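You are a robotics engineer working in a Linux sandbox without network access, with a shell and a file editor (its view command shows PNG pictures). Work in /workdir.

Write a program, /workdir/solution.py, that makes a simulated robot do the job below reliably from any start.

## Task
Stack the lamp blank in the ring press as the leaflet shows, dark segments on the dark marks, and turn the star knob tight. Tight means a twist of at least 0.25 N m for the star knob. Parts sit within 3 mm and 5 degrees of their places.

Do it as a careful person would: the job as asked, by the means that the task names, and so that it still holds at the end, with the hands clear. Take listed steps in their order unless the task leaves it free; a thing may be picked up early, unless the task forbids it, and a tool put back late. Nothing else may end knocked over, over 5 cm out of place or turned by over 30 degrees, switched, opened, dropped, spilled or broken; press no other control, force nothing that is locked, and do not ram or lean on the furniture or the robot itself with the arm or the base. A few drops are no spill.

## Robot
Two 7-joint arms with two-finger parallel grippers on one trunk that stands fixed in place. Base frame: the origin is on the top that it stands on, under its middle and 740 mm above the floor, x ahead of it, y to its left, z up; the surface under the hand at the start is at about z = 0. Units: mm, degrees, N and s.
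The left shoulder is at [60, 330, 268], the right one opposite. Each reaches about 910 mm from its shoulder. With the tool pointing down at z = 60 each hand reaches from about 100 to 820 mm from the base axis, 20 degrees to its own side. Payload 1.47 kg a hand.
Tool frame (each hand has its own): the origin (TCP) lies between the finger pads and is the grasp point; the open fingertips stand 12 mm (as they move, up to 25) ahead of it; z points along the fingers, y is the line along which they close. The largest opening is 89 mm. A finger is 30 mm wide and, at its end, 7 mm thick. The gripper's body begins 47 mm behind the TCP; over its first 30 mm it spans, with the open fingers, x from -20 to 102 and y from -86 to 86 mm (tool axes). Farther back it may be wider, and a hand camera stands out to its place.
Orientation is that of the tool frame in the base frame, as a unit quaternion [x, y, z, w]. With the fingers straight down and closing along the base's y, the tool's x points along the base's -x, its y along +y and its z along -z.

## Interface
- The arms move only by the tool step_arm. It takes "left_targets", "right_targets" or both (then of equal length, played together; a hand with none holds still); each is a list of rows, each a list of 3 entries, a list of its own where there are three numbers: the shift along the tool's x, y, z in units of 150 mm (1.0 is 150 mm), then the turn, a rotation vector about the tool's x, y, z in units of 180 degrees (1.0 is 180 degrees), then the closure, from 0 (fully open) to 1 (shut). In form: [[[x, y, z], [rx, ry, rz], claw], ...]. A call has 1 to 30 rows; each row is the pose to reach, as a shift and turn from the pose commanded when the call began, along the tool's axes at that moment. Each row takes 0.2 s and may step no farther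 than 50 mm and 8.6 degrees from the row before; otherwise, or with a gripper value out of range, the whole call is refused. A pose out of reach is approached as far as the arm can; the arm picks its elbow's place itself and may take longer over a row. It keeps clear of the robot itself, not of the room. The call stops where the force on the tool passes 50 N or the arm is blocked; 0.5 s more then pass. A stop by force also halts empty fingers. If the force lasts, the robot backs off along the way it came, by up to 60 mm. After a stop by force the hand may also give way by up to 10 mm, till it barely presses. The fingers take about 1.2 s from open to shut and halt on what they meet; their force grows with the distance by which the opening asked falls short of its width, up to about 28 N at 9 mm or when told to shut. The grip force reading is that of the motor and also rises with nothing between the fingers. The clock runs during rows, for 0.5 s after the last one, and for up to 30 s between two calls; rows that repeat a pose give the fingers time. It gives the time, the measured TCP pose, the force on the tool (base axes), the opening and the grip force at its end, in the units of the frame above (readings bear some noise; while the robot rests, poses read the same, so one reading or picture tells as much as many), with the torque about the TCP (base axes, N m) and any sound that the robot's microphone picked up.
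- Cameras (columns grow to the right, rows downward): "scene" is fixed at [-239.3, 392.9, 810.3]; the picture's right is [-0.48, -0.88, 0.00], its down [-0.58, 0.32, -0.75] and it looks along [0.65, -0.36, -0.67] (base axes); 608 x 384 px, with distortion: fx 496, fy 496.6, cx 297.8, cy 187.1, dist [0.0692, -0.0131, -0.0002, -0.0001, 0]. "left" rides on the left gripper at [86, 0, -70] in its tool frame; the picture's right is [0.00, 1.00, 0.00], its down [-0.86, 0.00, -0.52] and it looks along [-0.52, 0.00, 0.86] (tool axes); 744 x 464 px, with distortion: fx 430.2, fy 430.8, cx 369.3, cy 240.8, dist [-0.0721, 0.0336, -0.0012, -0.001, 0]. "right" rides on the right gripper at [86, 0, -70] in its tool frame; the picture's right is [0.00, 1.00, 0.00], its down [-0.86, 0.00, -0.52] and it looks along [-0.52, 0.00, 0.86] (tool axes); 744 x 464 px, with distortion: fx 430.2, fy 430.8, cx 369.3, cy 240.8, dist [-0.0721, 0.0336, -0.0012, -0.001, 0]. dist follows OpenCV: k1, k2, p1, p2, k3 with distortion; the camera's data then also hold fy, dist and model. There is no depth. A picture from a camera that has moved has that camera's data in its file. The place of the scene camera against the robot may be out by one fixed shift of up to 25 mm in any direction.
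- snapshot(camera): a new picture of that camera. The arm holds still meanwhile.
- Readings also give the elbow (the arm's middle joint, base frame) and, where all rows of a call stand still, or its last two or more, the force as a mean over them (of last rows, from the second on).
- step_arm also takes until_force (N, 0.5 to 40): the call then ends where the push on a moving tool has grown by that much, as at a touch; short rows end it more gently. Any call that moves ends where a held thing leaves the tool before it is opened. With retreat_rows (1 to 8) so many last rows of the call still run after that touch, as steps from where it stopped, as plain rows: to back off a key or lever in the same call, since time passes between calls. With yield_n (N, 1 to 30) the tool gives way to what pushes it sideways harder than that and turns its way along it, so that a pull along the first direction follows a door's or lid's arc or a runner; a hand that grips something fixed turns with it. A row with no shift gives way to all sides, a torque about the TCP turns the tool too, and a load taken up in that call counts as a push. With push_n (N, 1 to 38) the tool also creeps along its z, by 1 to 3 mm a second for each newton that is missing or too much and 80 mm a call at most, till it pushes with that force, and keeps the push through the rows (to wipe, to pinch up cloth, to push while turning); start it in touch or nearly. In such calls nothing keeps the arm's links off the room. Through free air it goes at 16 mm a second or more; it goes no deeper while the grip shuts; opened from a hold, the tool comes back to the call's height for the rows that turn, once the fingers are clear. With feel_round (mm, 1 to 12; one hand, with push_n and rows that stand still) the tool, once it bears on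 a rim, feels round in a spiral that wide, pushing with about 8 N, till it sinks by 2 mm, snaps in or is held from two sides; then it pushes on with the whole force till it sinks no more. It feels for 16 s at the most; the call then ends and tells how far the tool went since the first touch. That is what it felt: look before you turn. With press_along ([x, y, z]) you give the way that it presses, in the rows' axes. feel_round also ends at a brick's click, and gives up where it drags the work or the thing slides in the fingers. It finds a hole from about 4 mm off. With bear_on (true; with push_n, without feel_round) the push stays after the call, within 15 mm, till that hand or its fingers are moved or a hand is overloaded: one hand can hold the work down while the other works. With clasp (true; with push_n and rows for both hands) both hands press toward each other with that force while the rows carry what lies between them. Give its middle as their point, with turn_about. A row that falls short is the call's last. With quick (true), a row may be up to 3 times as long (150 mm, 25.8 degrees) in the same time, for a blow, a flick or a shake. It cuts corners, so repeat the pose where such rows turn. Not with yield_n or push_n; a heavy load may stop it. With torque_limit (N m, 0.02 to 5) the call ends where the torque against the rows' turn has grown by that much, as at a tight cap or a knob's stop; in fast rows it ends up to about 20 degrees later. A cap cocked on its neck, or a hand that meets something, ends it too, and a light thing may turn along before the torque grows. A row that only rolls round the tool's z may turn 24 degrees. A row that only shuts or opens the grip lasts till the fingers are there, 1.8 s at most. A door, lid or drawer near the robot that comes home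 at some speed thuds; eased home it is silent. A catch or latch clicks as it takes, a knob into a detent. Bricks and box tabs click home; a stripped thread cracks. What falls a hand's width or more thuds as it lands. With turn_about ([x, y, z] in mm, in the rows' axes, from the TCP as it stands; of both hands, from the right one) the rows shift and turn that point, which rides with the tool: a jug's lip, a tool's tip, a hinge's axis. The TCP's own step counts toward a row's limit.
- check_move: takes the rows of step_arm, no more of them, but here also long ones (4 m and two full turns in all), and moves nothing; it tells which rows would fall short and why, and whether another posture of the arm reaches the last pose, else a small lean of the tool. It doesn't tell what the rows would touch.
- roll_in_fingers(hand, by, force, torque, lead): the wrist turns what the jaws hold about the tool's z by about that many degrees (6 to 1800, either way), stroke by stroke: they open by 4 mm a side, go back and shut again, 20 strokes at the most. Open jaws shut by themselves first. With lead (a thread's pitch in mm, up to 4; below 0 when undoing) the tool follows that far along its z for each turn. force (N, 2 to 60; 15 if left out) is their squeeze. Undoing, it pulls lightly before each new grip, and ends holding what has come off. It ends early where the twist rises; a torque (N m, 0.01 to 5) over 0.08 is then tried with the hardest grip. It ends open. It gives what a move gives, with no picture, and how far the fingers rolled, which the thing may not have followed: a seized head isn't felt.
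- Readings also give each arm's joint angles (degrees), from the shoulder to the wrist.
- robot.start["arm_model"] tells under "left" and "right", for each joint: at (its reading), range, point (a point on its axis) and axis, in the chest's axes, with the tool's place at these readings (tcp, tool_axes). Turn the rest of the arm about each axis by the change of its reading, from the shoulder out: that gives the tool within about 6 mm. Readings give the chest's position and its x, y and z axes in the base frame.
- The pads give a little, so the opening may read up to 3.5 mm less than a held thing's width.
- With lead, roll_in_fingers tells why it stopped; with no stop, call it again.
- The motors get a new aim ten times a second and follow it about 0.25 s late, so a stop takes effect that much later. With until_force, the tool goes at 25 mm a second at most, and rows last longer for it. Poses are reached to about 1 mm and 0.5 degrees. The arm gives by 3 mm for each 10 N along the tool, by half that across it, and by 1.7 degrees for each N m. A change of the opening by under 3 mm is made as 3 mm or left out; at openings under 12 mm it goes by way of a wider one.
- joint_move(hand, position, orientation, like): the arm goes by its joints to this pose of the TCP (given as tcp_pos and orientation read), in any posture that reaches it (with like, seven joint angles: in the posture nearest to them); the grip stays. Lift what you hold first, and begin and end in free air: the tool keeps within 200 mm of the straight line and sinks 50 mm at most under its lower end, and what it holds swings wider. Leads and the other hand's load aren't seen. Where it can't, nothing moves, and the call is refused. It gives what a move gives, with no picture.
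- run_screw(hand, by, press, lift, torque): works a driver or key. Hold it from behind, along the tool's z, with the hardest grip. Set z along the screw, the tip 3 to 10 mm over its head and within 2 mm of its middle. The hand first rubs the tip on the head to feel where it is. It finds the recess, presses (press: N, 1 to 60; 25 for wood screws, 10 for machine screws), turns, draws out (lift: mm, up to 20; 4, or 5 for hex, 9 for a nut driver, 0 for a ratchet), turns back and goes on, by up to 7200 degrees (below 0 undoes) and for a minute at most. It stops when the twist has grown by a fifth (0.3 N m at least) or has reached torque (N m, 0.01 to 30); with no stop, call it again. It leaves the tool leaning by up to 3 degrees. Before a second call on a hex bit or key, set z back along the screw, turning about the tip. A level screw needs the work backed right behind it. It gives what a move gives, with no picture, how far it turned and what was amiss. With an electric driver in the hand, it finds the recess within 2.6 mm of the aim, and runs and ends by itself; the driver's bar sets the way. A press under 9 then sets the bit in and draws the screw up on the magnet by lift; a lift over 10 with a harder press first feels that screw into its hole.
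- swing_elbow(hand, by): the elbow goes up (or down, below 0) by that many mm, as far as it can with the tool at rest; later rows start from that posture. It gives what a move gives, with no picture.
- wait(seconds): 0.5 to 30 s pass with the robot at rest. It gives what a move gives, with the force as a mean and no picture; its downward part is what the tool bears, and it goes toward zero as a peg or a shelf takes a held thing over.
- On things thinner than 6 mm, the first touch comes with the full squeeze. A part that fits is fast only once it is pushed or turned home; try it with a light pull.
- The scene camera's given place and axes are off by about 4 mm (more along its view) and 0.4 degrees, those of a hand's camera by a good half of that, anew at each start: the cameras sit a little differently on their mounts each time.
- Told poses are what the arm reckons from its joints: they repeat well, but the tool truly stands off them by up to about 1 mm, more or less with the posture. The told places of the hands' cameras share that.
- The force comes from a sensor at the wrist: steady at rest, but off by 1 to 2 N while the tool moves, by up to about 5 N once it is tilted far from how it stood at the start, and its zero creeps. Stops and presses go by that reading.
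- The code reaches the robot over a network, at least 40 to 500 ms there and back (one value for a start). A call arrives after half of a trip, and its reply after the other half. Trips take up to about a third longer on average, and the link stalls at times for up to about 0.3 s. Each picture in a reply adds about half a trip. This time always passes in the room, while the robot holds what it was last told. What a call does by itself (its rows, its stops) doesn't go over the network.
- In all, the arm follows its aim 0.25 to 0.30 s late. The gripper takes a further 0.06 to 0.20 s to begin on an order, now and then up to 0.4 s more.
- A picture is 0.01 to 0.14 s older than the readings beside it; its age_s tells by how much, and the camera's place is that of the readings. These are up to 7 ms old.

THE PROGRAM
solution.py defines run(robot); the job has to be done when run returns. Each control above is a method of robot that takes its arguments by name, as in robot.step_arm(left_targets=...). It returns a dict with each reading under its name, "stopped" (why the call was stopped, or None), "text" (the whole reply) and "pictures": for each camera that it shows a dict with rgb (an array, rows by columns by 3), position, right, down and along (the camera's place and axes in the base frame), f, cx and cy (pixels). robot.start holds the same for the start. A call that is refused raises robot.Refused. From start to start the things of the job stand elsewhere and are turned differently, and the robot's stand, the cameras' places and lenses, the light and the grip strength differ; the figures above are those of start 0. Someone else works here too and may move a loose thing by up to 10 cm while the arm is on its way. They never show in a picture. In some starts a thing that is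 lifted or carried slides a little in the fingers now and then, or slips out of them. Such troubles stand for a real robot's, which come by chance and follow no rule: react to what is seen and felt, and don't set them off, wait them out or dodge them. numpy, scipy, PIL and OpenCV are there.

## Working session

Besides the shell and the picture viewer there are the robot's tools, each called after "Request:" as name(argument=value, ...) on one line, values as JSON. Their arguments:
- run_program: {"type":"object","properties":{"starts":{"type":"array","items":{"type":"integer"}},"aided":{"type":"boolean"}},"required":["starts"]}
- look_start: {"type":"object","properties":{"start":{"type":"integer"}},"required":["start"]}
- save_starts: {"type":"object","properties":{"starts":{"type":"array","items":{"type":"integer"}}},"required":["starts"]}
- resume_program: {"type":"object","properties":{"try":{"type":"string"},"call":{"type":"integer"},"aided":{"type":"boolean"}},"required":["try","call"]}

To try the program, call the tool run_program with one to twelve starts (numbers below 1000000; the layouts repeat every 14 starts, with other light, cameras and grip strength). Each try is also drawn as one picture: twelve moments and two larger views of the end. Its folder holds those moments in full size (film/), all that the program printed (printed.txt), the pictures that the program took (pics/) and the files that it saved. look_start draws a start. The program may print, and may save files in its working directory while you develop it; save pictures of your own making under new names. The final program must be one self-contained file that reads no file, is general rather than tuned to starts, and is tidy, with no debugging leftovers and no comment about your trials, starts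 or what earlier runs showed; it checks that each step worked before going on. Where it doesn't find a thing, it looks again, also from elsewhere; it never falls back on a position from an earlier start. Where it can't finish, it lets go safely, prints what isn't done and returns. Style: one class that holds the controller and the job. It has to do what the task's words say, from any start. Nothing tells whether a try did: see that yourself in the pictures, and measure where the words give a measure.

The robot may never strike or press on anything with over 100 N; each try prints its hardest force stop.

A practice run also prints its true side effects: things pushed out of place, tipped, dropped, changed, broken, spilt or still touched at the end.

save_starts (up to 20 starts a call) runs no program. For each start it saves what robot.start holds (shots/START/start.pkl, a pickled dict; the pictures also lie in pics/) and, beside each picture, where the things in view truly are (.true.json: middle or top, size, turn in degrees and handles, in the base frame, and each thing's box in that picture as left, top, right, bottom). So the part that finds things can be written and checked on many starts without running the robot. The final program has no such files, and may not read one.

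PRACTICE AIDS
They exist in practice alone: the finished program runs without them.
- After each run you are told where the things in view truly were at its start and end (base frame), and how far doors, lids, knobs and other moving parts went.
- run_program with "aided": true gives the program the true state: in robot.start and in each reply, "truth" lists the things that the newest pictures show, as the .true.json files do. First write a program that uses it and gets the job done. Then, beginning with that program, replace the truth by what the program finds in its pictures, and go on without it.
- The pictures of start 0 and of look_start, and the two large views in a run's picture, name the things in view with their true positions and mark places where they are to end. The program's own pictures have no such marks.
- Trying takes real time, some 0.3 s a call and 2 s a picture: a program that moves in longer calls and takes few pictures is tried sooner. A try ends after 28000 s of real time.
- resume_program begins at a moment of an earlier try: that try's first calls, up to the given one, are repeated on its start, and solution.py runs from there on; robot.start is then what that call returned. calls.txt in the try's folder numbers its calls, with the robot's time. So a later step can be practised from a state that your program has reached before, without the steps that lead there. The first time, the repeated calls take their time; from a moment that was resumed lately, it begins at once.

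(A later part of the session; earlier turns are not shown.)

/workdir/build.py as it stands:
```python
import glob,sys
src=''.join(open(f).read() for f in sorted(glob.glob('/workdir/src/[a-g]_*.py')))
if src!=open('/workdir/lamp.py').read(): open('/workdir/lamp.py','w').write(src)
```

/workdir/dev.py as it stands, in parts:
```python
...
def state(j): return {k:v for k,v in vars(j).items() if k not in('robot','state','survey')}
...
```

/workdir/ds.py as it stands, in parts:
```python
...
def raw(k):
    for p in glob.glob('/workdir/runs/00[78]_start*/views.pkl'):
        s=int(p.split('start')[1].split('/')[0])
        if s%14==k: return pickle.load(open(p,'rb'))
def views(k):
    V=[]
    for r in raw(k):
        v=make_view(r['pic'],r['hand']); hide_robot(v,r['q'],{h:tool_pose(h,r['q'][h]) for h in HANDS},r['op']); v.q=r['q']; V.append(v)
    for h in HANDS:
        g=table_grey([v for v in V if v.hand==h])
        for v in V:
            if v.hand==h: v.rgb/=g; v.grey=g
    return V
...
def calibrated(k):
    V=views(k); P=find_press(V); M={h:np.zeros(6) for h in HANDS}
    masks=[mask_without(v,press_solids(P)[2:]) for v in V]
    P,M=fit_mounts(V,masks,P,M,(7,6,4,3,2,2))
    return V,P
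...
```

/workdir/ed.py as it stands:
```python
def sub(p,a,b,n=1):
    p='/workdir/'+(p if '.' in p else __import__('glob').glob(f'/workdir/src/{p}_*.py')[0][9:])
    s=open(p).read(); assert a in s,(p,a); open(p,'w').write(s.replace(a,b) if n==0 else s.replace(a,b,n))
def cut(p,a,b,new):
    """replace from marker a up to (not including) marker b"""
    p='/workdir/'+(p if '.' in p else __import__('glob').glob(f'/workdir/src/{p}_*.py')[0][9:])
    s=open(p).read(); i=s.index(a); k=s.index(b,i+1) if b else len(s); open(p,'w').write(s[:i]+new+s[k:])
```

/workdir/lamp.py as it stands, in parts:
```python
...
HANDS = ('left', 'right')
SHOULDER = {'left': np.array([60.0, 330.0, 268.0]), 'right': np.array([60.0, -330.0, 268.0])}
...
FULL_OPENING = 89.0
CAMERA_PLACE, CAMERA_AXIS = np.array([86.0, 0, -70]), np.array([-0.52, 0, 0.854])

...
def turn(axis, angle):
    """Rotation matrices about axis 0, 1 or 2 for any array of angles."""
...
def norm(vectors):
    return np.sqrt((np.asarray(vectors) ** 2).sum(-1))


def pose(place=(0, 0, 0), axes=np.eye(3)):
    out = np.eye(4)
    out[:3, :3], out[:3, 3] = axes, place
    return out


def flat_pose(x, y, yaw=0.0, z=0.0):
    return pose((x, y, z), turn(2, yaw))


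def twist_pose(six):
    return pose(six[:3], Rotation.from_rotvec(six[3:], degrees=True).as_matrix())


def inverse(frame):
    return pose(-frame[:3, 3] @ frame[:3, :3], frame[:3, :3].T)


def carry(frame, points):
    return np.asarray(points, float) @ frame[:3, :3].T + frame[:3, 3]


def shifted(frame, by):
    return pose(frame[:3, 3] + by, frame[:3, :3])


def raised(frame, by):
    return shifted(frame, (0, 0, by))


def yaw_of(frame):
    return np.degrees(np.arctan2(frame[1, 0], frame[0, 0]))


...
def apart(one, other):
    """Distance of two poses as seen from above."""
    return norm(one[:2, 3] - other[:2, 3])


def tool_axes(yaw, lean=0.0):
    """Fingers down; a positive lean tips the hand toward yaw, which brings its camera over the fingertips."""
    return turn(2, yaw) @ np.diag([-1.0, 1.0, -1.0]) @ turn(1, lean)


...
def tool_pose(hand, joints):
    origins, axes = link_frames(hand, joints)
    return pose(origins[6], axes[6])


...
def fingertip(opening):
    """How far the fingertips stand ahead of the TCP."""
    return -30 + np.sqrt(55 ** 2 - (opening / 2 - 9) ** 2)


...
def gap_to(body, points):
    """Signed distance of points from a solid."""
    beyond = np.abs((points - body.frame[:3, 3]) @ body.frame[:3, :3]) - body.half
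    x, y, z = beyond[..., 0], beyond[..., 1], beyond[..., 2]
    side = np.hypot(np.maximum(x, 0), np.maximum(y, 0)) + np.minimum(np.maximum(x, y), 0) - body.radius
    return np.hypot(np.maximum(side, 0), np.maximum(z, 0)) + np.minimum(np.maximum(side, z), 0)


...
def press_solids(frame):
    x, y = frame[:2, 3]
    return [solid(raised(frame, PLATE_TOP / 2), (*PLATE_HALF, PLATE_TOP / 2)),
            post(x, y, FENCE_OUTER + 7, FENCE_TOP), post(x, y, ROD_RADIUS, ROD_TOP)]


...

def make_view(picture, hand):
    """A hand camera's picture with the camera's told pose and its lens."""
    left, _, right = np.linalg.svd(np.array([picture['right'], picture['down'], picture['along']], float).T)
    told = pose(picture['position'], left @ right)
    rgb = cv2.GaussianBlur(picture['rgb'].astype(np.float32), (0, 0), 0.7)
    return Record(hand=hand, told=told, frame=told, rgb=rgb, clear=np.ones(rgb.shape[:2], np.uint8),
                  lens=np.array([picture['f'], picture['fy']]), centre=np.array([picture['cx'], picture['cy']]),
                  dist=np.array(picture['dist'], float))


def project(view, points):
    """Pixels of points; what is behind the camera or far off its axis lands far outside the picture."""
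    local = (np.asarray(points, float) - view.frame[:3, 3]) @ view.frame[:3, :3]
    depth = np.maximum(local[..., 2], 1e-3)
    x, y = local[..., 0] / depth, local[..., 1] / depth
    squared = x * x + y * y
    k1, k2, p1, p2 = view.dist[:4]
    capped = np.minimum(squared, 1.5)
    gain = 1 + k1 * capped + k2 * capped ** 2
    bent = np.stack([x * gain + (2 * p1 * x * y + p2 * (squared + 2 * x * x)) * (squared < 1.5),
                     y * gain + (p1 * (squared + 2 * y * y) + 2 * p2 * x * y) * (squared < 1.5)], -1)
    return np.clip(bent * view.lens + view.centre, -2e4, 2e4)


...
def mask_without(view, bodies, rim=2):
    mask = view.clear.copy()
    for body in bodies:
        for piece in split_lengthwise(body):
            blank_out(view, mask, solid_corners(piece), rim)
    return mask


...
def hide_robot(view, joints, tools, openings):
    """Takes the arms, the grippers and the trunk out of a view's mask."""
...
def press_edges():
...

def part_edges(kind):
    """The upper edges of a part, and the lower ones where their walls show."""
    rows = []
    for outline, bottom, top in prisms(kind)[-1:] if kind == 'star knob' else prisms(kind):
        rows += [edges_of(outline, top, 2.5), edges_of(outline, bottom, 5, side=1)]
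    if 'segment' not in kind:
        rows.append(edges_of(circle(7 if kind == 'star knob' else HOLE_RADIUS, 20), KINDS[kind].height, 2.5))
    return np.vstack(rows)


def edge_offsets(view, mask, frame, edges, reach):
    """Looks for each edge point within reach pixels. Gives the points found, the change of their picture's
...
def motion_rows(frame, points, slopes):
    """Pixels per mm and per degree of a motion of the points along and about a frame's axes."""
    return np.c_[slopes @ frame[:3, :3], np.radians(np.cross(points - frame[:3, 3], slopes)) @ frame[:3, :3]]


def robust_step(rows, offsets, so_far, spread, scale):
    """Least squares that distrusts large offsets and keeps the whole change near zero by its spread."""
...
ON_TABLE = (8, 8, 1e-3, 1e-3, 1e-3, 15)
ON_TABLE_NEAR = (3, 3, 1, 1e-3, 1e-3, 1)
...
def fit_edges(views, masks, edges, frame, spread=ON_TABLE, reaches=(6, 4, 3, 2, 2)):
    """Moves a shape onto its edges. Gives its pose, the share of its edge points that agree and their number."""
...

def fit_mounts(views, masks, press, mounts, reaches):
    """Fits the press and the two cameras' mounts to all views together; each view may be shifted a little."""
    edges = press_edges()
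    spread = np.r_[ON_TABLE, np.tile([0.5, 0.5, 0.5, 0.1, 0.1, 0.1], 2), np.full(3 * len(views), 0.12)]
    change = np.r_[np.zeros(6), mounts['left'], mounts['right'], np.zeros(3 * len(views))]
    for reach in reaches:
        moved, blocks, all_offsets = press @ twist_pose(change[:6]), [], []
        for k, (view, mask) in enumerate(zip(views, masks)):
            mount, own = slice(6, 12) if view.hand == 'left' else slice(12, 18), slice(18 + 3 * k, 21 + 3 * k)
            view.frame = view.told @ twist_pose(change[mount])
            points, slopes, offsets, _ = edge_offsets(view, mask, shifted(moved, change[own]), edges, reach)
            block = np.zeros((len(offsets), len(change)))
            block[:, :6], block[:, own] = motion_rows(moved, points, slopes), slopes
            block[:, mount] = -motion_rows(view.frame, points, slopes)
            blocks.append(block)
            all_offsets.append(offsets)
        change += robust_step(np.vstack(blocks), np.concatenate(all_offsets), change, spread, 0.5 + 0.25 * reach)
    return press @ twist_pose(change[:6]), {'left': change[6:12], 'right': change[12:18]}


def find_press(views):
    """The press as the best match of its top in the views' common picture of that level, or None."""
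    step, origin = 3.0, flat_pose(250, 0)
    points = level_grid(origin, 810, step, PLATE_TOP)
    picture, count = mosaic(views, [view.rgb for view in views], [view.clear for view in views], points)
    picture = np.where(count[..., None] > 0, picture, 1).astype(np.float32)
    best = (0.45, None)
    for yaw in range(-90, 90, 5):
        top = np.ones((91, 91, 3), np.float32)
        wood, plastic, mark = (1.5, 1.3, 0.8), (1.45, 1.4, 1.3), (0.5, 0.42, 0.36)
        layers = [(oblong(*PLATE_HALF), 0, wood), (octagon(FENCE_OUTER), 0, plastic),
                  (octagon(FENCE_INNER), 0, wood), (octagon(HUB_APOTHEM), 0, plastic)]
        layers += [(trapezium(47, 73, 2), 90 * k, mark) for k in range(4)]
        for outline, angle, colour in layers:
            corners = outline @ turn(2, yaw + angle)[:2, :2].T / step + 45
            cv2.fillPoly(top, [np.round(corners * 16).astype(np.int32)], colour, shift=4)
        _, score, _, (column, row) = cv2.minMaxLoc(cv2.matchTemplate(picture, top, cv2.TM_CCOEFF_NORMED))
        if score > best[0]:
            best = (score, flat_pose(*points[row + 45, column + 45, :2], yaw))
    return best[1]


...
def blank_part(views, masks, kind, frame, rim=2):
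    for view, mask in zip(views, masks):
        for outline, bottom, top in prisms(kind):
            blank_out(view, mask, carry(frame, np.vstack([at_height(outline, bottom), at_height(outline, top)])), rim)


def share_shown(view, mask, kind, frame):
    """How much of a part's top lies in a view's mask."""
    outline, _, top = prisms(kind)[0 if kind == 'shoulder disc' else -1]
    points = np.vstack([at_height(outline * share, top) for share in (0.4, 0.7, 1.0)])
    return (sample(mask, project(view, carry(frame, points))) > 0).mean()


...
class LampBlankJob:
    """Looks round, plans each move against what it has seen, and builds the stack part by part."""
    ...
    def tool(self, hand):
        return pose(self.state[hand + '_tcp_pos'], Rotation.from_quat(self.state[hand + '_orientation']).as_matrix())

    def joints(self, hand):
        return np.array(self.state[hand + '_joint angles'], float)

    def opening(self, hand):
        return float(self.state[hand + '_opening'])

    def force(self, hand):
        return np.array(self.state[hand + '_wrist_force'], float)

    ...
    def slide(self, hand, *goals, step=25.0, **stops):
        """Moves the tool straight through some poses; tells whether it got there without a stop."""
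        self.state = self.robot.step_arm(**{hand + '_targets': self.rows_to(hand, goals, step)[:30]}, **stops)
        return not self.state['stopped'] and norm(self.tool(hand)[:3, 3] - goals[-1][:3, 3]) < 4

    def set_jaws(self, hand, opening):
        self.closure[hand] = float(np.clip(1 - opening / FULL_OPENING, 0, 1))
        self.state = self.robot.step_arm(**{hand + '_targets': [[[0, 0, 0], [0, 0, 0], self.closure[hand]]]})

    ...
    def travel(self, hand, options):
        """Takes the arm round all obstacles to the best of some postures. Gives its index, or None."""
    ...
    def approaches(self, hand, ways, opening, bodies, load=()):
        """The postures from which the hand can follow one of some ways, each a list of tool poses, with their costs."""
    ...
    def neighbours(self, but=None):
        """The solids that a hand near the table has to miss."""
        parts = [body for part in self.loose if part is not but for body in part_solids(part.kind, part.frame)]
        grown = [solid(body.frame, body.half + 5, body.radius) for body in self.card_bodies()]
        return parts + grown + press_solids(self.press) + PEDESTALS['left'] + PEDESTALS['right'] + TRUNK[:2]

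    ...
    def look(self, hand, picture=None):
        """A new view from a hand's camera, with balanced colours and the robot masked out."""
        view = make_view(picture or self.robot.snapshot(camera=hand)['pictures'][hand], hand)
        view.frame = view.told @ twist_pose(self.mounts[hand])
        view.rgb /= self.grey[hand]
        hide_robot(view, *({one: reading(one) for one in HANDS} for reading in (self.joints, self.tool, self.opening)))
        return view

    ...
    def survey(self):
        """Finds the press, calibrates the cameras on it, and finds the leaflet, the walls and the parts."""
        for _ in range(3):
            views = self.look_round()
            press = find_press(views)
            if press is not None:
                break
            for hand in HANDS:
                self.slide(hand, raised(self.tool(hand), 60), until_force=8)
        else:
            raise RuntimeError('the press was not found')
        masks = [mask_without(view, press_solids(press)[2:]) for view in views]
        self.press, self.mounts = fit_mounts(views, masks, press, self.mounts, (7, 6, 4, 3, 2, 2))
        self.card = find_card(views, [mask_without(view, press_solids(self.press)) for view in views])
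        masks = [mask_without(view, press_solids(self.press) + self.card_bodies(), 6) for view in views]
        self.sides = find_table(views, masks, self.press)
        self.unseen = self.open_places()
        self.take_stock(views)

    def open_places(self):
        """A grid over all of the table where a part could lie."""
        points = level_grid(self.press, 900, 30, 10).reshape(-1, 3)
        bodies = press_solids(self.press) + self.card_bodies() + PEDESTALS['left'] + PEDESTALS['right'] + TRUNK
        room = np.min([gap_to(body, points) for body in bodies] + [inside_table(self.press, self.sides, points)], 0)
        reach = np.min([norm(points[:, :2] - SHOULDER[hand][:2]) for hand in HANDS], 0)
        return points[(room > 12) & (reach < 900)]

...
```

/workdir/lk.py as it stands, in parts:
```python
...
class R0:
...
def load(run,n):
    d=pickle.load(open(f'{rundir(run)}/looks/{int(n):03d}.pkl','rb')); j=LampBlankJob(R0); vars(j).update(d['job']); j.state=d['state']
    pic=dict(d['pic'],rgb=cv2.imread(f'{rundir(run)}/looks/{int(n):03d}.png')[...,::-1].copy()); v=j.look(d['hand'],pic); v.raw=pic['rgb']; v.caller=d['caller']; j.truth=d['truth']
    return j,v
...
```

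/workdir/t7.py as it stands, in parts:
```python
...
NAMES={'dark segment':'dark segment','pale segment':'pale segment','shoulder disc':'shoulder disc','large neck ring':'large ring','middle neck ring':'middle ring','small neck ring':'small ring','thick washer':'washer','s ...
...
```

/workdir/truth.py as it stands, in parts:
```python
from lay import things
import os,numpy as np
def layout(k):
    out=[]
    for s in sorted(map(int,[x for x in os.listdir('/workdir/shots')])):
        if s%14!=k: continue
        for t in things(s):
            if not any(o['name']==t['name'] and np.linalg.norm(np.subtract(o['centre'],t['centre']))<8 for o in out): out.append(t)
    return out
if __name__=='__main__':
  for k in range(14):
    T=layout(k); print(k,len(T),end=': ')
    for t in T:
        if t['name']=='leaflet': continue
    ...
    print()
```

View /workdir/pics/a.png

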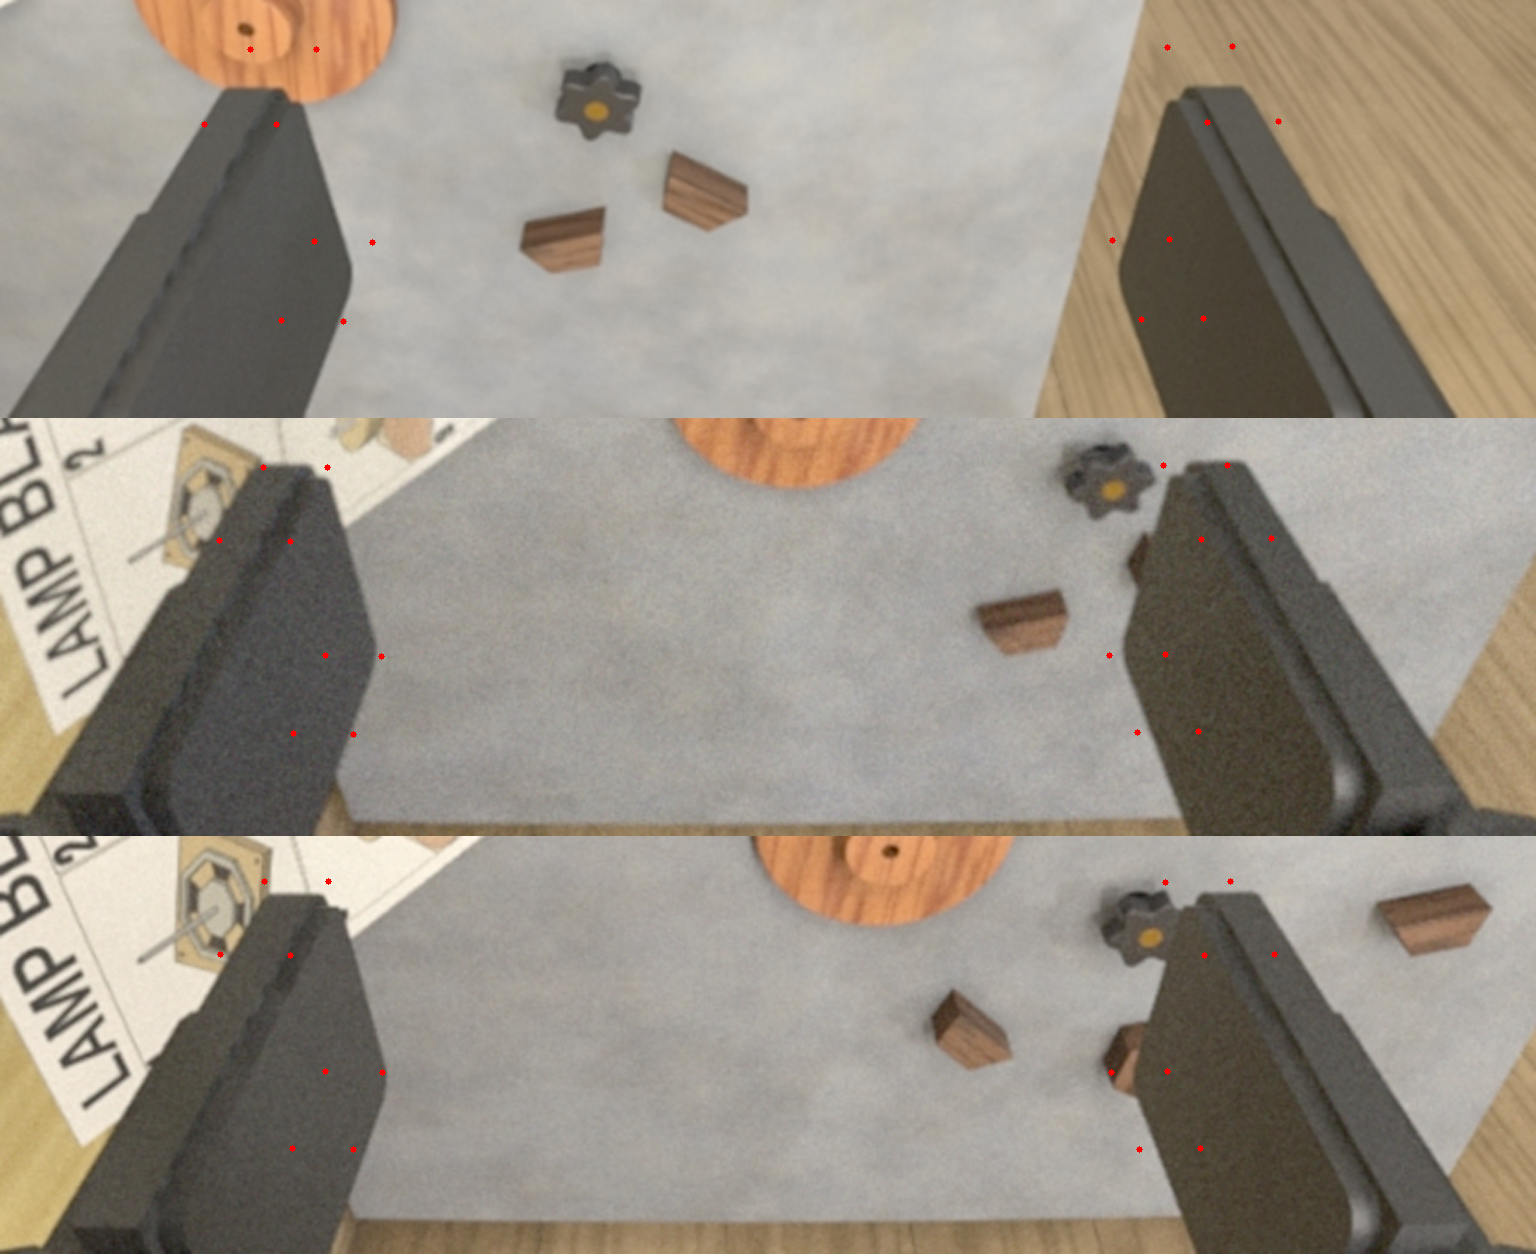

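```bash
cd /workdir && cat > t12.py <<'E'
from lk import *
from ds import raw,views
def finger_edges(op):
    tip=fingertip(op); rows=[]
    for s in (1,-1):
        rows+=[(x,s*op/2,tip,1,0,0,0,-s,0,-.58,-.58,-.58,0) for x in np.linspace(-11,11,12)]
        rows+=[(15,s*(op/2+y),tip,0,1,0,0,0,1,-.58,-.58,-.58,0) for y in np.linspace(3,6,6)]
    return np.array(rows,float)
for k in range(14):
    V=views(k); P0=find_press(V); M={h:np.zeros(6) for h in HANDS}
    P,M=fit_mounts(V,[mask_without(v,press_solids(P0)[2:]) for v in V],P0,M,(7,6,4,3,2,2))
    R=raw(k)
    for h in HANDS:
        out=[];out0=[]
        for v,r in zip(V,R):
            if v.hand!=h: continue
            T=pose(r['pose'][0],Rotation.from_quat(r['pose'][1]).as_matrix()); op=r['op'][h]
            for o in (out,out0):
                F,sh,c=fit_edges([v],[np.ones_like(v.clear)],finger_edges(op),T,(5,5,5,1e-3,1e-3,1e-3),(20,14,8,5,3,2,2))
                o.append(np.r_[(inverse(T)@F)[:3,3],sh]); v.frame=v.told
            cam=(inverse(T)@v.told)
        print(k,h[0],'cal',np.median(out,0),'sd',np.std(out,0)[:3].round(1),'told',np.median(out0,0)[:3],'cam',cam[:3,3],round(np.degrees(np.arctan2(-cam[0,2],cam[2,2])),2),op)
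E
python3 t12.py
```

```text
0 l cal [ 0.39 -0.29 -3.49  1.  ] sd [0.7 0.5 0.2] told [-0.53 -1.04 -4.06] cam [ 86.     0.66 -69.02] 31.17 88.7
0 r cal [ 0.93  0.05 -1.66  0.94] sd [0.4 0.3 0. ] told [ 1.29  0.55 -1.01] cam [ 85.7    0.44 -71.34] 31.1 88.7
1 l cal [0.5  1.08 1.07 1.  ] sd [0.7 0.6 0.1] told [0.32 1.66 6.06] cam [ 86.8    0.13 -69.68] 31.05 88.7
1 r cal [-2.95 -0.59 -0.07  1.  ] sd [0.2 0.2 0.1] told [-2.77 -1.1   0.45] cam [ 85.33   0.15 -70.99] 31.07 88.7
2 l cal [ 0.37  0.09 -1.59  0.93] sd [0.4 0.5 0.1] told [-1.87 -0.55  2.64] cam [ 85.5    0.74 -69.22] 31.13 88.8
2 r cal [-1.04 -0.1  -1.73  1.  ] sd [0.3 0.5 0.1] told [-3.26 -0.05  1.28] cam [ 85.6    0.88 -71.24] 31.07 88.8
3 l cal [ 0.22 -0.89 -0.59  1.  ] sd [0.5 0.4 0.2] told [ 1.58 -3.42 -2.02] cam [ 85.9    0.42 -69.82] 31.13 88.7
3 r cal [-0.2  -0.02 -2.79  0.99] sd [0.2 0.4 0.1] told [-1.1  -0.89 -2.31] cam [ 85.9    0.31 -71.14] 31.07 88.7
4 l cal [ 0.91  0.85 -2.44  1.  ] sd [0.8 0.8 0.1] told [ 0.97  0.55 -1.58] cam [ 86.9    0.65 -69.55] 31.12 88.8
4 r cal [ 1.33 -1.41 -2.8   0.96] sd [0.2 0.3 0.1] told [-1.11 -0.93  1.4 ] cam [ 86.    -0.1  -70.98] 31.18 88.8
5 l cal [-1.04  0.4  -2.93  0.99] sd [1.7 0.4 1.5] told [-2.45  0.88  0.34] cam [ 86.7    0.45 -69.28] 31.19 88.8
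5 r cal [ 1.05  1.08 -3.69  0.99] sd [1.5 0.5 0.1] told [ 0.26  2.07 -1.81] cam [ 86.2   -0.22 -71.3 ] 31.12 88.8
6 l cal [ 0.13  1.36 -1.03  1.  ] sd [0.7 0.5 0.1] told [ 0.21  1.74 -0.77] cam [ 84.91   0.47 -69.19] 31.17 89.0
6 r cal [-0.13 -0.21 -3.13  1.  ] sd [0.5 0.5 0.2] told [-1.4  -0.46 -2.12] cam [ 85.8   -0.78 -71.12] 31.18 89.0
7 l cal [-0.67 -0.17 -3.09  0.94] sd [2.  0.5 0.2] told [-2.52  0.41  0.43] cam [ 85.3   -0.34 -69.6 ] 31.29 88.8
7 r cal [-2.48 -0.65 -0.48  1.  ] sd [0.3 0.4 0.5] told [-4.39 -0.36  3.66] cam [ 85.6   -0.5  -71.06] 31.08 88.8
8 l cal [-0.06 -0.15 -2.54  1.  ] sd [0.7 0.7 0.1] told [-0.65 -0.86 -0.85] cam [ 86.6    0.15 -69.5 ] 31.1 88.8
8 r cal [ 1.84 -0.55 -1.27  0.93] sd [0.3 0.5 0.1] told [ 1.81 -1.26  0.89] cam [ 85.3    0.06 -71.12] 31.14 88.8
9 l cal [ 2.32 -0.04 -2.98  0.85] sd [0.7 0.6 0. ] told [ 3.67 -1.92 -1.6 ] cam [ 85.    -0.84 -69.34] 31.02 88.8
9 r cal [ 0.58  1.52 -2.4   0.85] sd [0.6 0.3 0.1] told [ 0.64  2.77 -2.25] cam [ 85.2   -0.34 -71.7 ] 31.12 88.8
10 l cal [-0.2  -0.03 -0.89  0.99] sd [0.8 0.9 0.1] told [-1.4  -0.95  2.34] cam [ 85.2   -0.85 -69.1 ] 31.21 88.9
10 r cal [-0.38  0.24 -1.7   0.99] sd [0.3 0.3 0.1] told [-1.65  0.74  0.28] cam [ 85.4   -0.54 -71.28] 31.06 88.9
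11 l cal [ 1.52  1.11 -3.91  1.  ] sd [0.5 0.6 0.1] told [ 0.78  2.47 -1.93] cam [ 85.2   0.3 -69.9] 31.12 88.7
11 r cal [ 0.04  0.37 -3.03  0.97] sd [0.2 0.2 0.1] told [-2.07  1.11  1.37] cam [ 85.5   0.  -71.1] 31.16 88.7
12 l cal [ 0.51 -0.05 -2.21  0.99] sd [0.6 0.7 0.1] told [ 0.02  0.35 -1.41] cam [ 86.3    0.32 -69.42] 31.1 88.8
12 r cal [ 0.12  0.85 -2.66  0.99] sd [1.4 0.6 1.5] told [0.32 2.24 0.04] cam [ 86.1    0.08 -71.28] 31.15 88.8
13 l cal [-3.78 -0.04 -0.77  0.76] sd [5.4 1.9 5.6] told [-1.6  -2.84 -2.13] cam [ 86.39  -0.24 -69.37] 31.2 88.8
13 r cal [-1.04  0.48 -3.66  0.99] sd [0.3 0.1 0.1] told [-2.47 -0.5  -2.02] cam [ 85.9  -0.6 -71.1] 31.13 88.8
```

```bash
cd /workdir && python3 - <<'E'
from lk import *
for run in ('010_start6','010_start12'):
  rows={h:[] for h in HANDS}
  for f in sorted(glob.glob(f'runs/{run}/looks/*.pkl')):
    d=pickle.load(open(f,'rb')); h=d['hand']; j=LampBlankJob(R0); j.state=d['state']; T=j.tool(h); F=tool_pose(h,j.joints(h)); c=np.array(d['pic']['position'])
    v=make_view(dict(d['pic'],rgb=np.zeros((4,4,3))),h)
    rows[h].append((T,F,v.told))
    if run=='010_start6' and len(rows[h])<11: print(d['n'],h[0],T[:3,3],'cam-tool',c-carry(T,(86,0,-70)),'cam-FK',c-carry(F,(86,0,-70)),'tool-FK',T[:3,3]-F[:3,3],'rot',Rotation.from_matrix(T[:3,:3].T@v.told[:3,:3]@np.array([[0,1,0],[-.856,0,-.517],[-.517,0,.856]])).as_rotvec(degrees=True))
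  for h in HANDS:
    if len(rows[h])<6: continue
    for i,name in ((0,'tool'),(1,'FK')):
      A=np.vstack([np.c_[r[i][:3,:3],np.eye(3)] for r in rows[h]]); b=np.concatenate([r[2][:3,3]-r[i][:3,3] for r in rows[h]])
      x=np.linalg.lstsq(A,b,rcond=None)[0]; print(run,h,name,len(rows[h]),x,'rms',(A@x-b).reshape(-1,3).std(0))
E
```

```text
1 l [ 68.9 730.3 433.6] cam-tool [-0.6   0.31 -0.7 ] cam-FK [-0.35  0.29 -0.6 ] tool-FK [0.28 0.02 0.14] rot [ 0.02 -0.03  0.13]
3 l [ 68.7 730.1 433.4] cam-tool [-0.85 -0.3  -0.5 ] cam-FK [-1.08 -0.43  0.25] tool-FK [-0.41 -0.04  0.65] rot [-0.13  0.01 -0.05]
5 l [ 68.7 730.5 433.3] cam-tool [-0.9   0.24 -0.9 ] cam-FK [-1.08  0.27 -0.65] tool-FK [-0.2   0.03  0.28] rot [ 0.03  0.03 -0.01]
7 l [ 68.8 730.  433.6] cam-tool [-0.85  0.6  -0.81] cam-FK [-1.2   0.83 -0.96] tool-FK [-0.4   0.3  -0.05] rot [0.01 0.09 0.01]
8 r [385.8  67.1 348.9] cam-tool [ 0.8 -0.1  1.5] cam-FK [ 0.93 -0.14  0.77] tool-FK [ 0.14 -0.1  -0.72] rot [-0.   -0.03  0.09]
10 r [385.9  67.1 349.3] cam-tool [ 0.54 -0.4   1.42] cam-FK [ 0.81 -0.57  0.91] tool-FK [ 0.32 -0.17 -0.51] rot [-0.08 -0.02  0.08]
12 r [385.8  67.4 349.2] cam-tool [0.16 0.04 1.57] cam-FK [ 0.21 -0.15  0.81] tool-FK [ 0.03 -0.28 -0.74] rot [ 0.02  0.03 -0.05]
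14 r [385.4  66.6 348.9] cam-tool [0.5  0.2  1.32] cam-FK [ 0.43 -0.04  1.41] tool-FK [-0.   -0.28  0.04] rot [ 0.04 -0.02  0.  ]
18 r [503.3 217.3 101.4] cam-tool [-0.09 -0.61  1.06] cam-FK [ 0.19 -1.05  0.61] tool-FK [ 0.33 -0.38 -0.47] rot [-0.01 -0.02  0.08]
23 r [502.1 215.6 101.7] cam-tool [0.05 0.06 0.87] cam-FK [ 0.11 -0.14  1.33] tool-FK [0.08 0.01 0.45] rot [-0.08  0.05 -0.  ]
28 r [303.  149.9  89. ] cam-tool [ 0.63 -0.09  0.87] cam-FK [0.45 0.3  0.99] tool-FK [-0.07  0.5   0.15] rot [-0.07 -0.14  0.01]
38 l [270.  652.6 101.2] cam-tool [-0.69 -0.13 -1.47] cam-FK [-0.53 -0.23 -1.32] tool-FK [ 0.33 -0.14  0.1 ] rot [-0.07 -0.02  0.07]
43 l [269.3 650.1 101.5] cam-tool [-1.29  0.29 -0.86] cam-FK [-0.97  0.1  -0.95] tool-FK [ 0.15 -0.05 -0.04] rot [-0.07  0.12  0.1 ]
49 l [359.  218.5  91. ] cam-tool [-1.19  0.83 -0.48] cam-FK [-0.88  0.69 -0.43] tool-FK [ 0.37 -0.25  0.01] rot [-0.04 -0.01  0.05]
61 l [115.7 625.4 101.5] cam-tool [-0.12  0.2  -0.73] cam-FK [-0.03  0.44 -0.83] tool-FK [ 0.06  0.34 -0.1 ] rot [ 0.07 -0.06  0.06]
66 l [115.1 626.8 101.2] cam-tool [-0.39  0.4  -1.01] cam-FK [ 0.11  0.5  -0.52] tool-FK [ 0.28 -0.01  0.44] rot [-0.1  -0.13 -0.  ]
72 l [233.9 202.4  90. ] cam-tool [-0.82  0.01 -0.92] cam-FK [-1.19  0.16 -1.3 ] tool-FK [-0.41  0.14 -0.38] rot [-0.03 -0.03 -0.05]
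132 r [ 484.4 -163.6  100.6] cam-tool [ 0.62 -0.64  1.3 ] cam-FK [ 0.68 -0.74  1.17] tool-FK [ 0.07 -0.18 -0.11] rot [-0.23 -0.15 -0.  ]
137 r [ 483.8 -163.4  101.3] cam-tool [ 0.76 -0.67  1.32] cam-FK [ 1.09 -0.95  1.02] tool-FK [ 0.31 -0.42 -0.28] rot [-0.14 -0.03  0.07]
144 r [347.7 252.2  90.7] cam-tool [ 0.64 -0.56  0.06] cam-FK [ 0.87 -0.41  0.44] tool-FK [0.26 0.26 0.37] rot [ 0.14 -0.05  0.05]
010_start6 left tool 19 [ 85.71  -0.04 -70.13  -0.6    0.33  -0.77] rms [0.43 0.29 0.23]
010_start6 left FK 19 [ 85.44  -0.02 -69.76  -0.59   0.35  -0.3 ] rms [0.44 0.29 0.33]
010_start6 right tool 16 [ 85.64  -0.05 -70.36   0.47  -0.17   0.95] rms [0.13 0.21 0.3 ]
010_start6 right FK 16 [ 85.74   0.1  -70.3    0.52  -0.27   0.83] rms [0.29 0.31 0.29]
010_start12 left tool 16 [ 85.73   0.1  -70.27   1.01   0.02  -1.  ] rms [0.2  0.14 0.21]
010_start12 left FK 16 [ 85.62  -0.07 -70.1    1.04   0.03  -0.83] rms [0.28 0.21 0.33]
010_start12 right tool 19 [ 85.74  -0.05 -70.36  -0.54  -0.07   0.83] rms [0.22 0.16 0.14]
010_start12 right FK 19 [ 85.55   0.04 -70.32  -0.49  -0.04   1.03] rms [0.23 0.27 0.34]
```

```bash
cd /workdir && python3 - <<'E'
from ed import *
cut('b','def make_view','def project','''def make_view(picture, hand, tool):
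    """A hand camera's picture with the camera's lens and its told pose, tied to the pose of the tool."""
    left, _, right = np.linalg.svd(np.array([picture['right'], picture['down'], picture['along']], float).T)
    told = pose(carry(tool, CAMERA_PLACE), left @ right)
    rgb = cv2.GaussianBlur(picture['rgb'].astype(np.float32), (0, 0), 0.7)
    return Record(hand=hand, tool=tool, told=told, frame=told, rgb=rgb, clear=np.ones(rgb.shape[:2], np.uint8),
                  lens=np.array([picture['f'], picture['fy']]), centre=np.array([picture['cx'], picture['cy']]),
                  dist=np.array(picture['dist'], float))


''')
sub('a','np.array([86.0, 0, -70])','np.array([85.7, 0, -70.3])')
sub('g',"['pictures'][hand], hand)","['pictures'][hand], hand, self.tool(hand))")
sub('c','def part_edges','''def finger_edges(opening):
    """The tips of the pads and of the fingers, in tool axes."""
    tip, dark = fingertip(opening), (-0.58, -0.58, -0.58)
    rows = [(x, side * opening / 2, tip, 1, 0, 0, 0, -side, 0, *dark, 0) for side in (1, -1) for x in range(-11, 12, 2)]
    rows += [(15, side * (opening / 2 + y), tip, 0, 1, 0, 0, 0, 1, *dark, 0) for side in (1, -1) for y in np.linspace(3, 6, 8)]
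    return np.array(rows)


def part_edges''')
cut('c','def fit_mounts','def find_press','''def fit_mounts(views, masks, press, opening):
    """Fits the press and the two cameras' mounts to the press and the fingertips in all views together.
    Each view may see the press shifted a little."""
    edges, tips = press_edges(), finger_edges(opening)
    spread = np.r_[ON_TABLE_NEAR, np.tile([1.0, 1.0, 1.0, 0.1, 0.1, 0.1], 2), np.full(3 * len(views), 0.12)]
    change = np.zeros(len(spread))
    for reach, near_reach in ((7, 20), (6, 12), (4, 7), (3, 4), (2, 3), (2, 2)):
        moved, blocks, all_offsets = press @ twist_pose(change[:6]), [], []
        for k, (view, mask) in enumerate(zip(views, masks)):
            mount, own = slice(6, 12) if view.hand == 'left' else slice(12, 18), slice(18 + 3 * k, 21 + 3 * k)
            view.frame = view.told @ twist_pose(change[mount])
            for movable, (points, slopes, offsets, _) in enumerate((
                    edge_offsets(view, np.ones_like(mask), view.tool, tips, near_reach),
                    edge_offsets(view, mask, shifted(moved, change[own]), edges, reach))):
                block = np.zeros((len(offsets), len(change)))
                block[:, :6], block[:, own] = movable * motion_rows(moved, points, slopes), movable * slopes
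                block[:, mount] = -motion_rows(view.frame, points, slopes)
                blocks.append(block)
                all_offsets.append(offsets)
        change += robust_step(np.vstack(blocks), np.concatenate(all_offsets), change, spread, 0.5 + 0.25 * near_reach)
    return press @ twist_pose(change[:6]), {'left': change[6:12], 'right': change[12:18]}


''')
sub('g',"fit_mounts(views, masks, press, self.mounts, (7, 6, 4, 3, 2, 2))","fit_mounts(views, masks, press, self.opening('left'))")
sub('ds.py',"v=make_view(r['pic'],r['hand'])","v=make_view(r['pic'],r['hand'],pose(r['pose'][0],Rotation.from_quat(r['pose'][1]).as_matrix())); v.op=r['op'][r['hand']]")
sub('ds.py',"fit_mounts(V,masks,P,M,(7,6,4,3,2,2))","fit_mounts(V,masks,P,V[0].op)")
E
cat > t12.py <<'E'
from lk import *
from ds import raw,views
A=[]
for k in range(14):
    V=views(k); P0=find_press(V)
    P,M=fit_mounts(V,[mask_without(v,press_solids(P0)[2:]) for v in V],P0,V[0].op)
    out=[]
    for h in HANDS:
        W=[v for v in V if v.hand==h]; o=np.concatenate([edge_offsets(v,np.ones_like(v.clear),v.tool,finger_edges(v.op),3)[2] for v in W]); out.append((len(o),round(float(o.std()),2))); A.append(M[h])
    print(k,P[:3,3],round(yaw_of(P),1),M['left'],M['right'],out,np.round(fit_edges(V,[v.clear for v in V],press_edges(),P,ON_TABLE,(3,))[1],2))
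print(np.mean(A,0),np.std(A,0))
E
python3 t12.py
```

```text
0 [460.87  54.66  -2.24] 0.0 [ 0.68 -2.48  3.52  0.21  0.18 -0.16] [-0.6   1.05  0.72  0.04  0.02  0.11] [(160, 0.56), (156, 0.65)] 0.96
1 [ 194.51 -190.28   -3.83] -90.0 [-2.23  2.28 -4.9  -0.02 -0.06 -0.01] [ 0.71 -1.62 -2.3   0.02  0.2  -0.09] [(160, 0.45), (160, 0.41)] 0.97
2 [215.69  81.49  -3.48] 44.9 [-0.05 -0.55 -2.5   0.08  0.25  0.06] [ 0.05 -1.75 -3.48 -0.06  0.06  0.03] [(156, 0.55), (160, 0.34)] 0.97
3 [410.51  55.49  -1.3 ] 0.2 [ 2.64 -0.2   3.28 -0.12  0.3   0.  ] [ 0.4  -1.74  0.43  0.04  0.16 -0.16] [(160, 0.66), (156, 0.71)] 0.82
4 [460.29  54.43  -1.82] 0.1 [-0.85 -0.43  2.49  0.02  0.25 -0.08] [3.01 0.79 4.41 0.14 0.28 0.22] [(159, 0.38), (156, 0.44)] 0.97
5 [409.75  54.6   -2.63] 0.0 [-1.5  -2.54 -0.65 -0.08  0.24 -0.12] [-2.09 -0.17  0.53  0.1  -0.01  0.05] [(160, 0.61), (159, 0.62)] 0.97
6 [295.03 210.11  -2.74] -90.1 [-1.9  -0.2   1.78  0.12  0.02  0.11] [ 0.57 -1.6   0.32  0.06 -0.13 -0.05] [(160, 0.59), (160, 0.81)] 0.97
7 [439.73 -56.01  -3.79] 0.0 [ 0.12 -2.16 -0.92 -0.05 -0.21 -0.  ] [ 0.85 -1.69 -5.1  -0.28 -0.18 -0.  ] [(158, 0.7), (140, 0.87)] 0.97
8 [194.26 209.61  -3.93] -89.9 [ 0.46 -1.45  1.24 -0.05  0.14 -0.13] [ 1.22  2.24 -0.63  0.03 -0.06 -0.17] [(160, 0.58), (160, 0.54)] 0.97
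9 [460.21  54.9   -3.57] 0.1 [ 1.35  2.01  4.22 -0.    0.24  0.19] [-2.86  0.36  1.08  0.16  0.02 -0.05] [(160, 0.59), (160, 0.27)] 0.98
10 [460.47  53.95  -2.76] -0.1 [ 0.89 -0.58 -1.76 -0.01  0.09  0.06] [-0.24 -0.75 -1.9  -0.   -0.21  0.02] [(159, 0.69), (159, 0.49)] 0.97
11 [459.81  55.67  -5.83] -0.4 [-2.32 -0.21  2.34  0.22 -0.04  0.25] [-0.85 -0.54 -3.13  0.07 -0.07  0.33] [(160, 0.54), (160, 0.55)] 0.98
12 [440.69 -55.27  -2.19] -0.2 [-0.14 -0.68  2.07  0.05 -0.05  0.26] [-2.11  0.3  -0.61 -0.28 -0.03  0.15] [(159, 0.54), (155, 0.55)] 0.97
13 [459.66  55.76  -3.91] -0.3 [ 1.88 -3.22  0.37 -0.11  0.2  -0.19] [-0.06 -3.15 -0.31 -0.07  0.18 -0.19] [(116, 0.79), (157, 0.78)] 0.98
[-0.11 -0.67  0.02  0.01  0.06  0.02] [1.47 1.46 2.51 0.12 0.15 0.14]
```

```bash
cd /workdir && cat > t13.py <<'E'
from lk import *
import collections
res=collections.defaultdict(list)
for run in ('010_start6','010_start12'):
    N=sorted(int(os.path.basename(f)[:3]) for f in glob.glob(f'runs/{run}/looks/*.pkl'))
    V=[load(run,n)[1] for n in N[:8]]; j,_=load(run,N[9])
    for v in V: v.rgb=v.rgb/j.grey[v.hand]
    P,M=fit_mounts(V,[mask_without(v,press_solids(j.press)[2:]) for v in V],j.press,88.9); print(P[:3,3],M)
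    P=raised(P,-P[2,3])
    for n in N[8:]:
        j,v=load(run,n); v.frame=v.told@twist_pose(M[v.hand]); hide_robot(v,*({one: reading(one) for one in HANDS} for reading in (j.joints,j.tool,j.opening)))
        one=np.ones_like(v.clear)
        F,sh,c=fit_edges([v],[one],finger_edges(j.opening(v.hand)),v.tool,(5,5,5,1e-3,1e-3,1e-3),(8,5,3,2,2)); res['fingers op%.0f'%j.opening(v.hand)].append((inverse(v.tool)@F)[:3,3])
        if v.caller=='pick':
            for p in j.loose:
                if share_shown(v,v.clear,p.kind,p.frame)>0.9 and norm(v.frame[:3,3]-p.frame[:3,3])<260:
                    E=part_edges(p.kind); E=E[E[:,12]==0]
                    F,sh,c=fit_edges([v],[v.clear],E,p.frame,(8,8,8,1e-3,1e-3,15),(10,7,5,3,2,2))
                    res[p.kind].append((F[2,3],norm(v.frame[:3,3]-p.frame[:3,3]),sh))
        elif j.held and apart(v.tool,P)<120 and 'segm' in j.held.kind:
            m=mask_without(v,press_solids(P)[2:]); blank_part([v],[m],j.held.kind,v.tool@j.held.frame,6)
            for p in j.stack: blank_part([v],[m],p.kind,p.frame,5)
            F,sh,c=fit_edges([v],[m],press_edges(),P,(3,3,5,1e-3,1e-3,1),(8,6,4,3,2,2)); res['press'].append(np.r_[F[:3,3]-P[:3,3],sh,c])
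            F,sh,c=fit_edges([v],[m],press_edges(),P,(3,3,1e-3,1e-3,1e-3,1),(8,6,4,3,2,2))
            E=press_edges(); r=np.max([np.abs(E[:,:2]@turn(2,a)[:2,0]) for a in (0,45,90,135)],0)
            for name,sel in dict(marks=E[:,9]==-0.6,hub=(E[:,2]>20)&(r<50),fin=(E[:,2]>20)&(abs(r-76)<1),fout=(E[:,2]>20)&(r>80),plate=E[:,9]==0.8).items():
                p,s,o,_=edge_offsets(v,m,F,E[sel],4)
                if len(o)>4: res['edge '+name].append((np.median(o/norm(s[:,:2])),len(o)))
for k,v in sorted(res.items()): print(k,len(v),np.mean(v,0),np.std(v,0))
E
python3 t13.py
```

```text
[295.01 209.89  -3.08] {'left': array([-1.78, -0.09,  1.83,  0.14,  0.01,  0.14]), 'right': array([ 0.5 , -1.58,  0.43,  0.07, -0.12, -0.06])}
[441.31 -55.    -2.26] {'left': array([ 0.55,  0.74,  0.42, -0.19,  0.23, -0.16]), 'right': array([-1.28,  1.33,  0.23, -0.14, -0.01, -0.01])}
dark segment 10 [ -3.28 211.24   0.96] [1.51 9.88 0.03]
edge fout 16 [ 0.23 31.56] [ 0.29 10.39]
edge hub 13 [ 0.29 14.92] [0.49 8.16]
edge marks 6 [ 0.25 18.  ] [0.69 7.35]
edge plate 16 [-0.17 39.56] [0.13 1.41]
fingers op30 34 [-1.44  0.25  2.08] [1.94 0.65 2.62]
fingers op48 17 [ 0.04  0.05 -0.07] [0.17 0.16 0.18]
fingers op52 2 [ 0.27  0.41 -0.08] [1.02 0.4  1.32]
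fingers op71 1 [ 0.22  0.15 -0.36] [0. 0. 0.]
large ring 1 [ -2.71 225.68   1.  ] [0. 0. 0.]
middle ring 1 [ -2.96 224.8    1.  ] [0. 0. 0.]
pale segment 9 [ -3.48 210.55   1.  ] [0.52 4.82 0.01]
press 16 [-0.62 -0.02 -2.34  1.   97.38] [ 0.97  0.56  0.42  0.   24.75]
small ring 2 [ -3.41 240.44   1.  ] [ 0.66 11.23  0.  ]
star knob 3 [ -6.36 245.42   0.78] [1.77 6.71 0.06]
washer 2 [ -2.33 239.6    1.  ] [ 1.13 13.77  0.  ]
```

```bash
cd /workdir && cat > t14.py <<'E'
from lk import *
from ds import views
from truth import layout
from t7 import NAMES
import collections,lamp
lamp.ON_TABLE_NEAR=(3,3,1,1e-3,1e-3,1)
rows=[];res=collections.defaultdict(list)
for k in range(14):
    if k==3: continue
    V=views(k); P0=find_press(V)
    P,M=fit_mounts(V,[mask_without(v,press_solids(P0)[2:]) for v in V],P0,V[0].op); P=raised(P,-P[2,3])
    for v in V:
        m=mask_without(v,press_solids(P)[2:]); F,sh,c=fit_edges([v],[m],press_edges(),P,ON_TABLE,(4,3,2,2))
        if c>250:
            E=press_edges(); r=np.max([np.abs(E[:,:2]@turn(2,a)[:2,0]) for a in (0,45,90,135)],0)
            for name,sel in dict(marks=E[:,9]==-0.6,hub=(E[:,2]>20)&(r<50),fin=(E[:,2]>20)&(abs(r-76)<1),fout=(E[:,2]>20)&(r>80),plate=E[:,9]==0.8).items():
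                p,s,o,_=edge_offsets(v,m,F,E[sel],3)
                if len(o)>4: res['edge '+name].append((np.median(o/norm(s[:,:2])),len(o)))
        for t in layout(k):
            if t['name']=='leaflet': continue
            kind=NAMES[t['name']]; T=flat_pose(*t['centre'][:2],t['yaw']-90*('segm' in kind))
            if share_shown(v,v.clear,kind,T)<1: continue
            F,sh,c=fit_edges([v],[v.clear],part_edges(kind),T,ON_TABLE,(4,3,2,2))
            if sh>0.8:
                d=T[:2,3]-v.frame[:2,3]; H=v.frame[2,3]; e=F[:2,3]-T[:2,3]
                if norm(d)<H*1.2: rows.append((norm(d)/H,e@d/norm(d)))
                E=part_edges(kind); p,s,o,_=edge_offsets(v,v.clear,F,E[(E[:,12]==0)&(norm(E[:,:2])>9)],3); res[kind].append((np.median(o/norm(s[:,:2])),np.median(o)))
rows=np.array(rows)
for a in np.arange(0,1.2,.2):
    s=(rows[:,0]>=a)&(rows[:,0]<a+.2); print(round(a,1),s.sum(),np.median(rows[s,1]).round(2))
for k,v in sorted(res.items()): print(k,len(v),np.mean(v,0),np.std(v,0))
E
python3 t14.py
```

```text
0.0 24 -0.82
0.2 105 -0.71
0.4 118 -0.9
0.6 168 -1.37
0.8 135 -2.13
1.0 48 -2.55
dark segment 162 [-0.14 -0.11] [0.2  0.15]
edge fin 20 [ 0.57 36.  ] [0.21 4.9 ]
edge fout 20 [-0.71 59.05] [0.13 5.18]
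edge hub 20 [-0.13 33.95] [0.13 4.25]
edge marks 20 [-0.06 64.5 ] [0.12 2.94]
edge plate 20 [-0.98 78.7 ] [0.1  1.68]
large ring 55 [-0.18 -0.15] [0.11 0.1 ]
middle ring 66 [-0.28 -0.24] [0.09 0.08]
pale segment 183 [-0.23 -0.19] [0.11 0.09]
shoulder disc 7 [-1.   -0.68] [0.11 0.06]
small ring 49 [-0.18 -0.13] [0.1  0.08]
star knob 42 [-0.06 -0.05] [0.19 0.15]
washer 61 [-0.29 -0.25] [0.14 0.13]
```

```bash
cd /workdir && cat > s1.py <<'E'
j.survey()
log(j.mounts,j.press[:3,3])
j.press=raised(j.press,-j.press[2,3])
for h in HANDS:
    j.set_jaws(h,30)
    pts=j.open_places(); room=np.min([gap_to(b,pts) for b in j.neighbours()],0); pts=pts[room>70]
    for R,lean in ((330,0),(500,40),(680,40)):
        p=pts[np.argmin(np.abs(norm(pts[:,:2]-SHOULDER[h][:2])-R)+.2*norm(pts-j.press[:3,3]))]
        tools=[pose((p[0],p[1],0),tool_axes(y,lean)) for y in range(0,360,30)]
        low=-carry(tools[0],np.array([(x,15,fingertip(j.opening(h))) for x in (-15,15)]))[:,2].min()
        o=j.approaches(h,[[raised(t,low+62),raised(t,low)] for t in tools],30,j.neighbours())
        i=j.travel(h,o); goal=raised(tools[o.index[i]],low)
        j.slide(h,raised(goal,4)); j.slide(h,raised(goal,-7),step=0.5,until_force=2)
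        print(h,R,lean,'touch at',round(j.tool(h)[2,3]-low,1),j.force(h)[2],j.state['stopped'] is not None)
        j.slide(h,raised(goal,70))
E
python3 build.py; echo '{"script":"/workdir/s1.py"}' > conf.json
```

```text
(no output)
```

Request:
run_program(starts=[12], aided=true)

```text
start 12: the program ran to its end; ended at 26 s after 15 calls; force stops 0; side effects: none; picture: runs/013_start12/film.png
truly, at the start (base frame, mm): dark segment middle [406.0, -228.0, 13.0], turned 120.0 degrees; pale segment middle [606.0, -12.0, 13.0], turned -95.0 degrees; dark segment middle [158.0, -143.0, 13.0], turned 60.0 degrees; pale segment middle [486.0, 147.0, 13.0], turned 44.0 degrees; dark segment middle [260.0, -81.0, 13.0], turned 113.0 degrees; pale segment middle [594.0, 85.0, 13.0], turned -46.0 degrees; dark segment middle [75.0, -100.0, 13.0], turned 179.0 degrees; pale segment middle [802.0, -96.0, 13.0], turned 170.0 degrees; shoulder disc middle [205.0, 119.0, 18.0], turned 17.0 degrees; large neck ring middle [681.0, 28.0, 10.0], turned 106.0 degrees; middle neck ring middle [385.0, 149.0, 10.0], turned -69.0 degrees; small neck ring middle [637.0, -122.0, 10.0], turned -164.0 degrees; thick washer middle [589.0, 172.0, 5.0], turned -96.0 degrees; star knob middle [249.0, -227.0, 15.0], turned -160.0 degrees; leaflet middle [566.0, 322.0, 133.0], turned 5.0 degrees
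truly, at the end (base frame, mm): dark segment middle [406.0, -228.0, 13.0], turned 120.0 degrees; pale segment middle [606.0, -12.0, 13.0], turned -95.0 degrees; dark segment middle [158.0, -143.0, 13.0], turned 60.0 degrees; pale segment middle [486.0, 147.0, 13.0], turned 44.0 degrees; dark segment middle [260.0, -81.0, 13.0], turned 113.0 degrees; pale segment middle [594.0, 85.0, 13.0], turned -46.0 degrees; dark segment middle [75.0, -100.0, 13.0], turned 179.0 degrees; pale segment middle [802.0, -96.0, 13.0], turned 170.0 degrees; shoulder disc middle [205.0, 119.0, 18.0], turned 17.0 degrees; large neck ring middle [681.0, 28.0, 10.0], turned 106.0 degrees; middle neck ring middle [385.0, 149.0, 10.0], turned -69.0 degrees; small neck ring middle [637.0, -122.0, 10.0], turned -164.0 degrees; thick washer middle [589.0, 172.0, 5.0], turned -96.0 degrees; star knob middle [249.0, -227.0, 15.0], turned -160.0 degrees; leaflet middle [566.0, 322.0, 133.0], turned 5.0 degrees
in <module>
  File "/workdir/lamp.py", line 1092, in travel
    penalty = np.zeros(len(options.cost))
                           ^^^^^^^^^^^^
AttributeError: 'NoneType' object has no attribute 'cost'

stack 0 calls 15
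```

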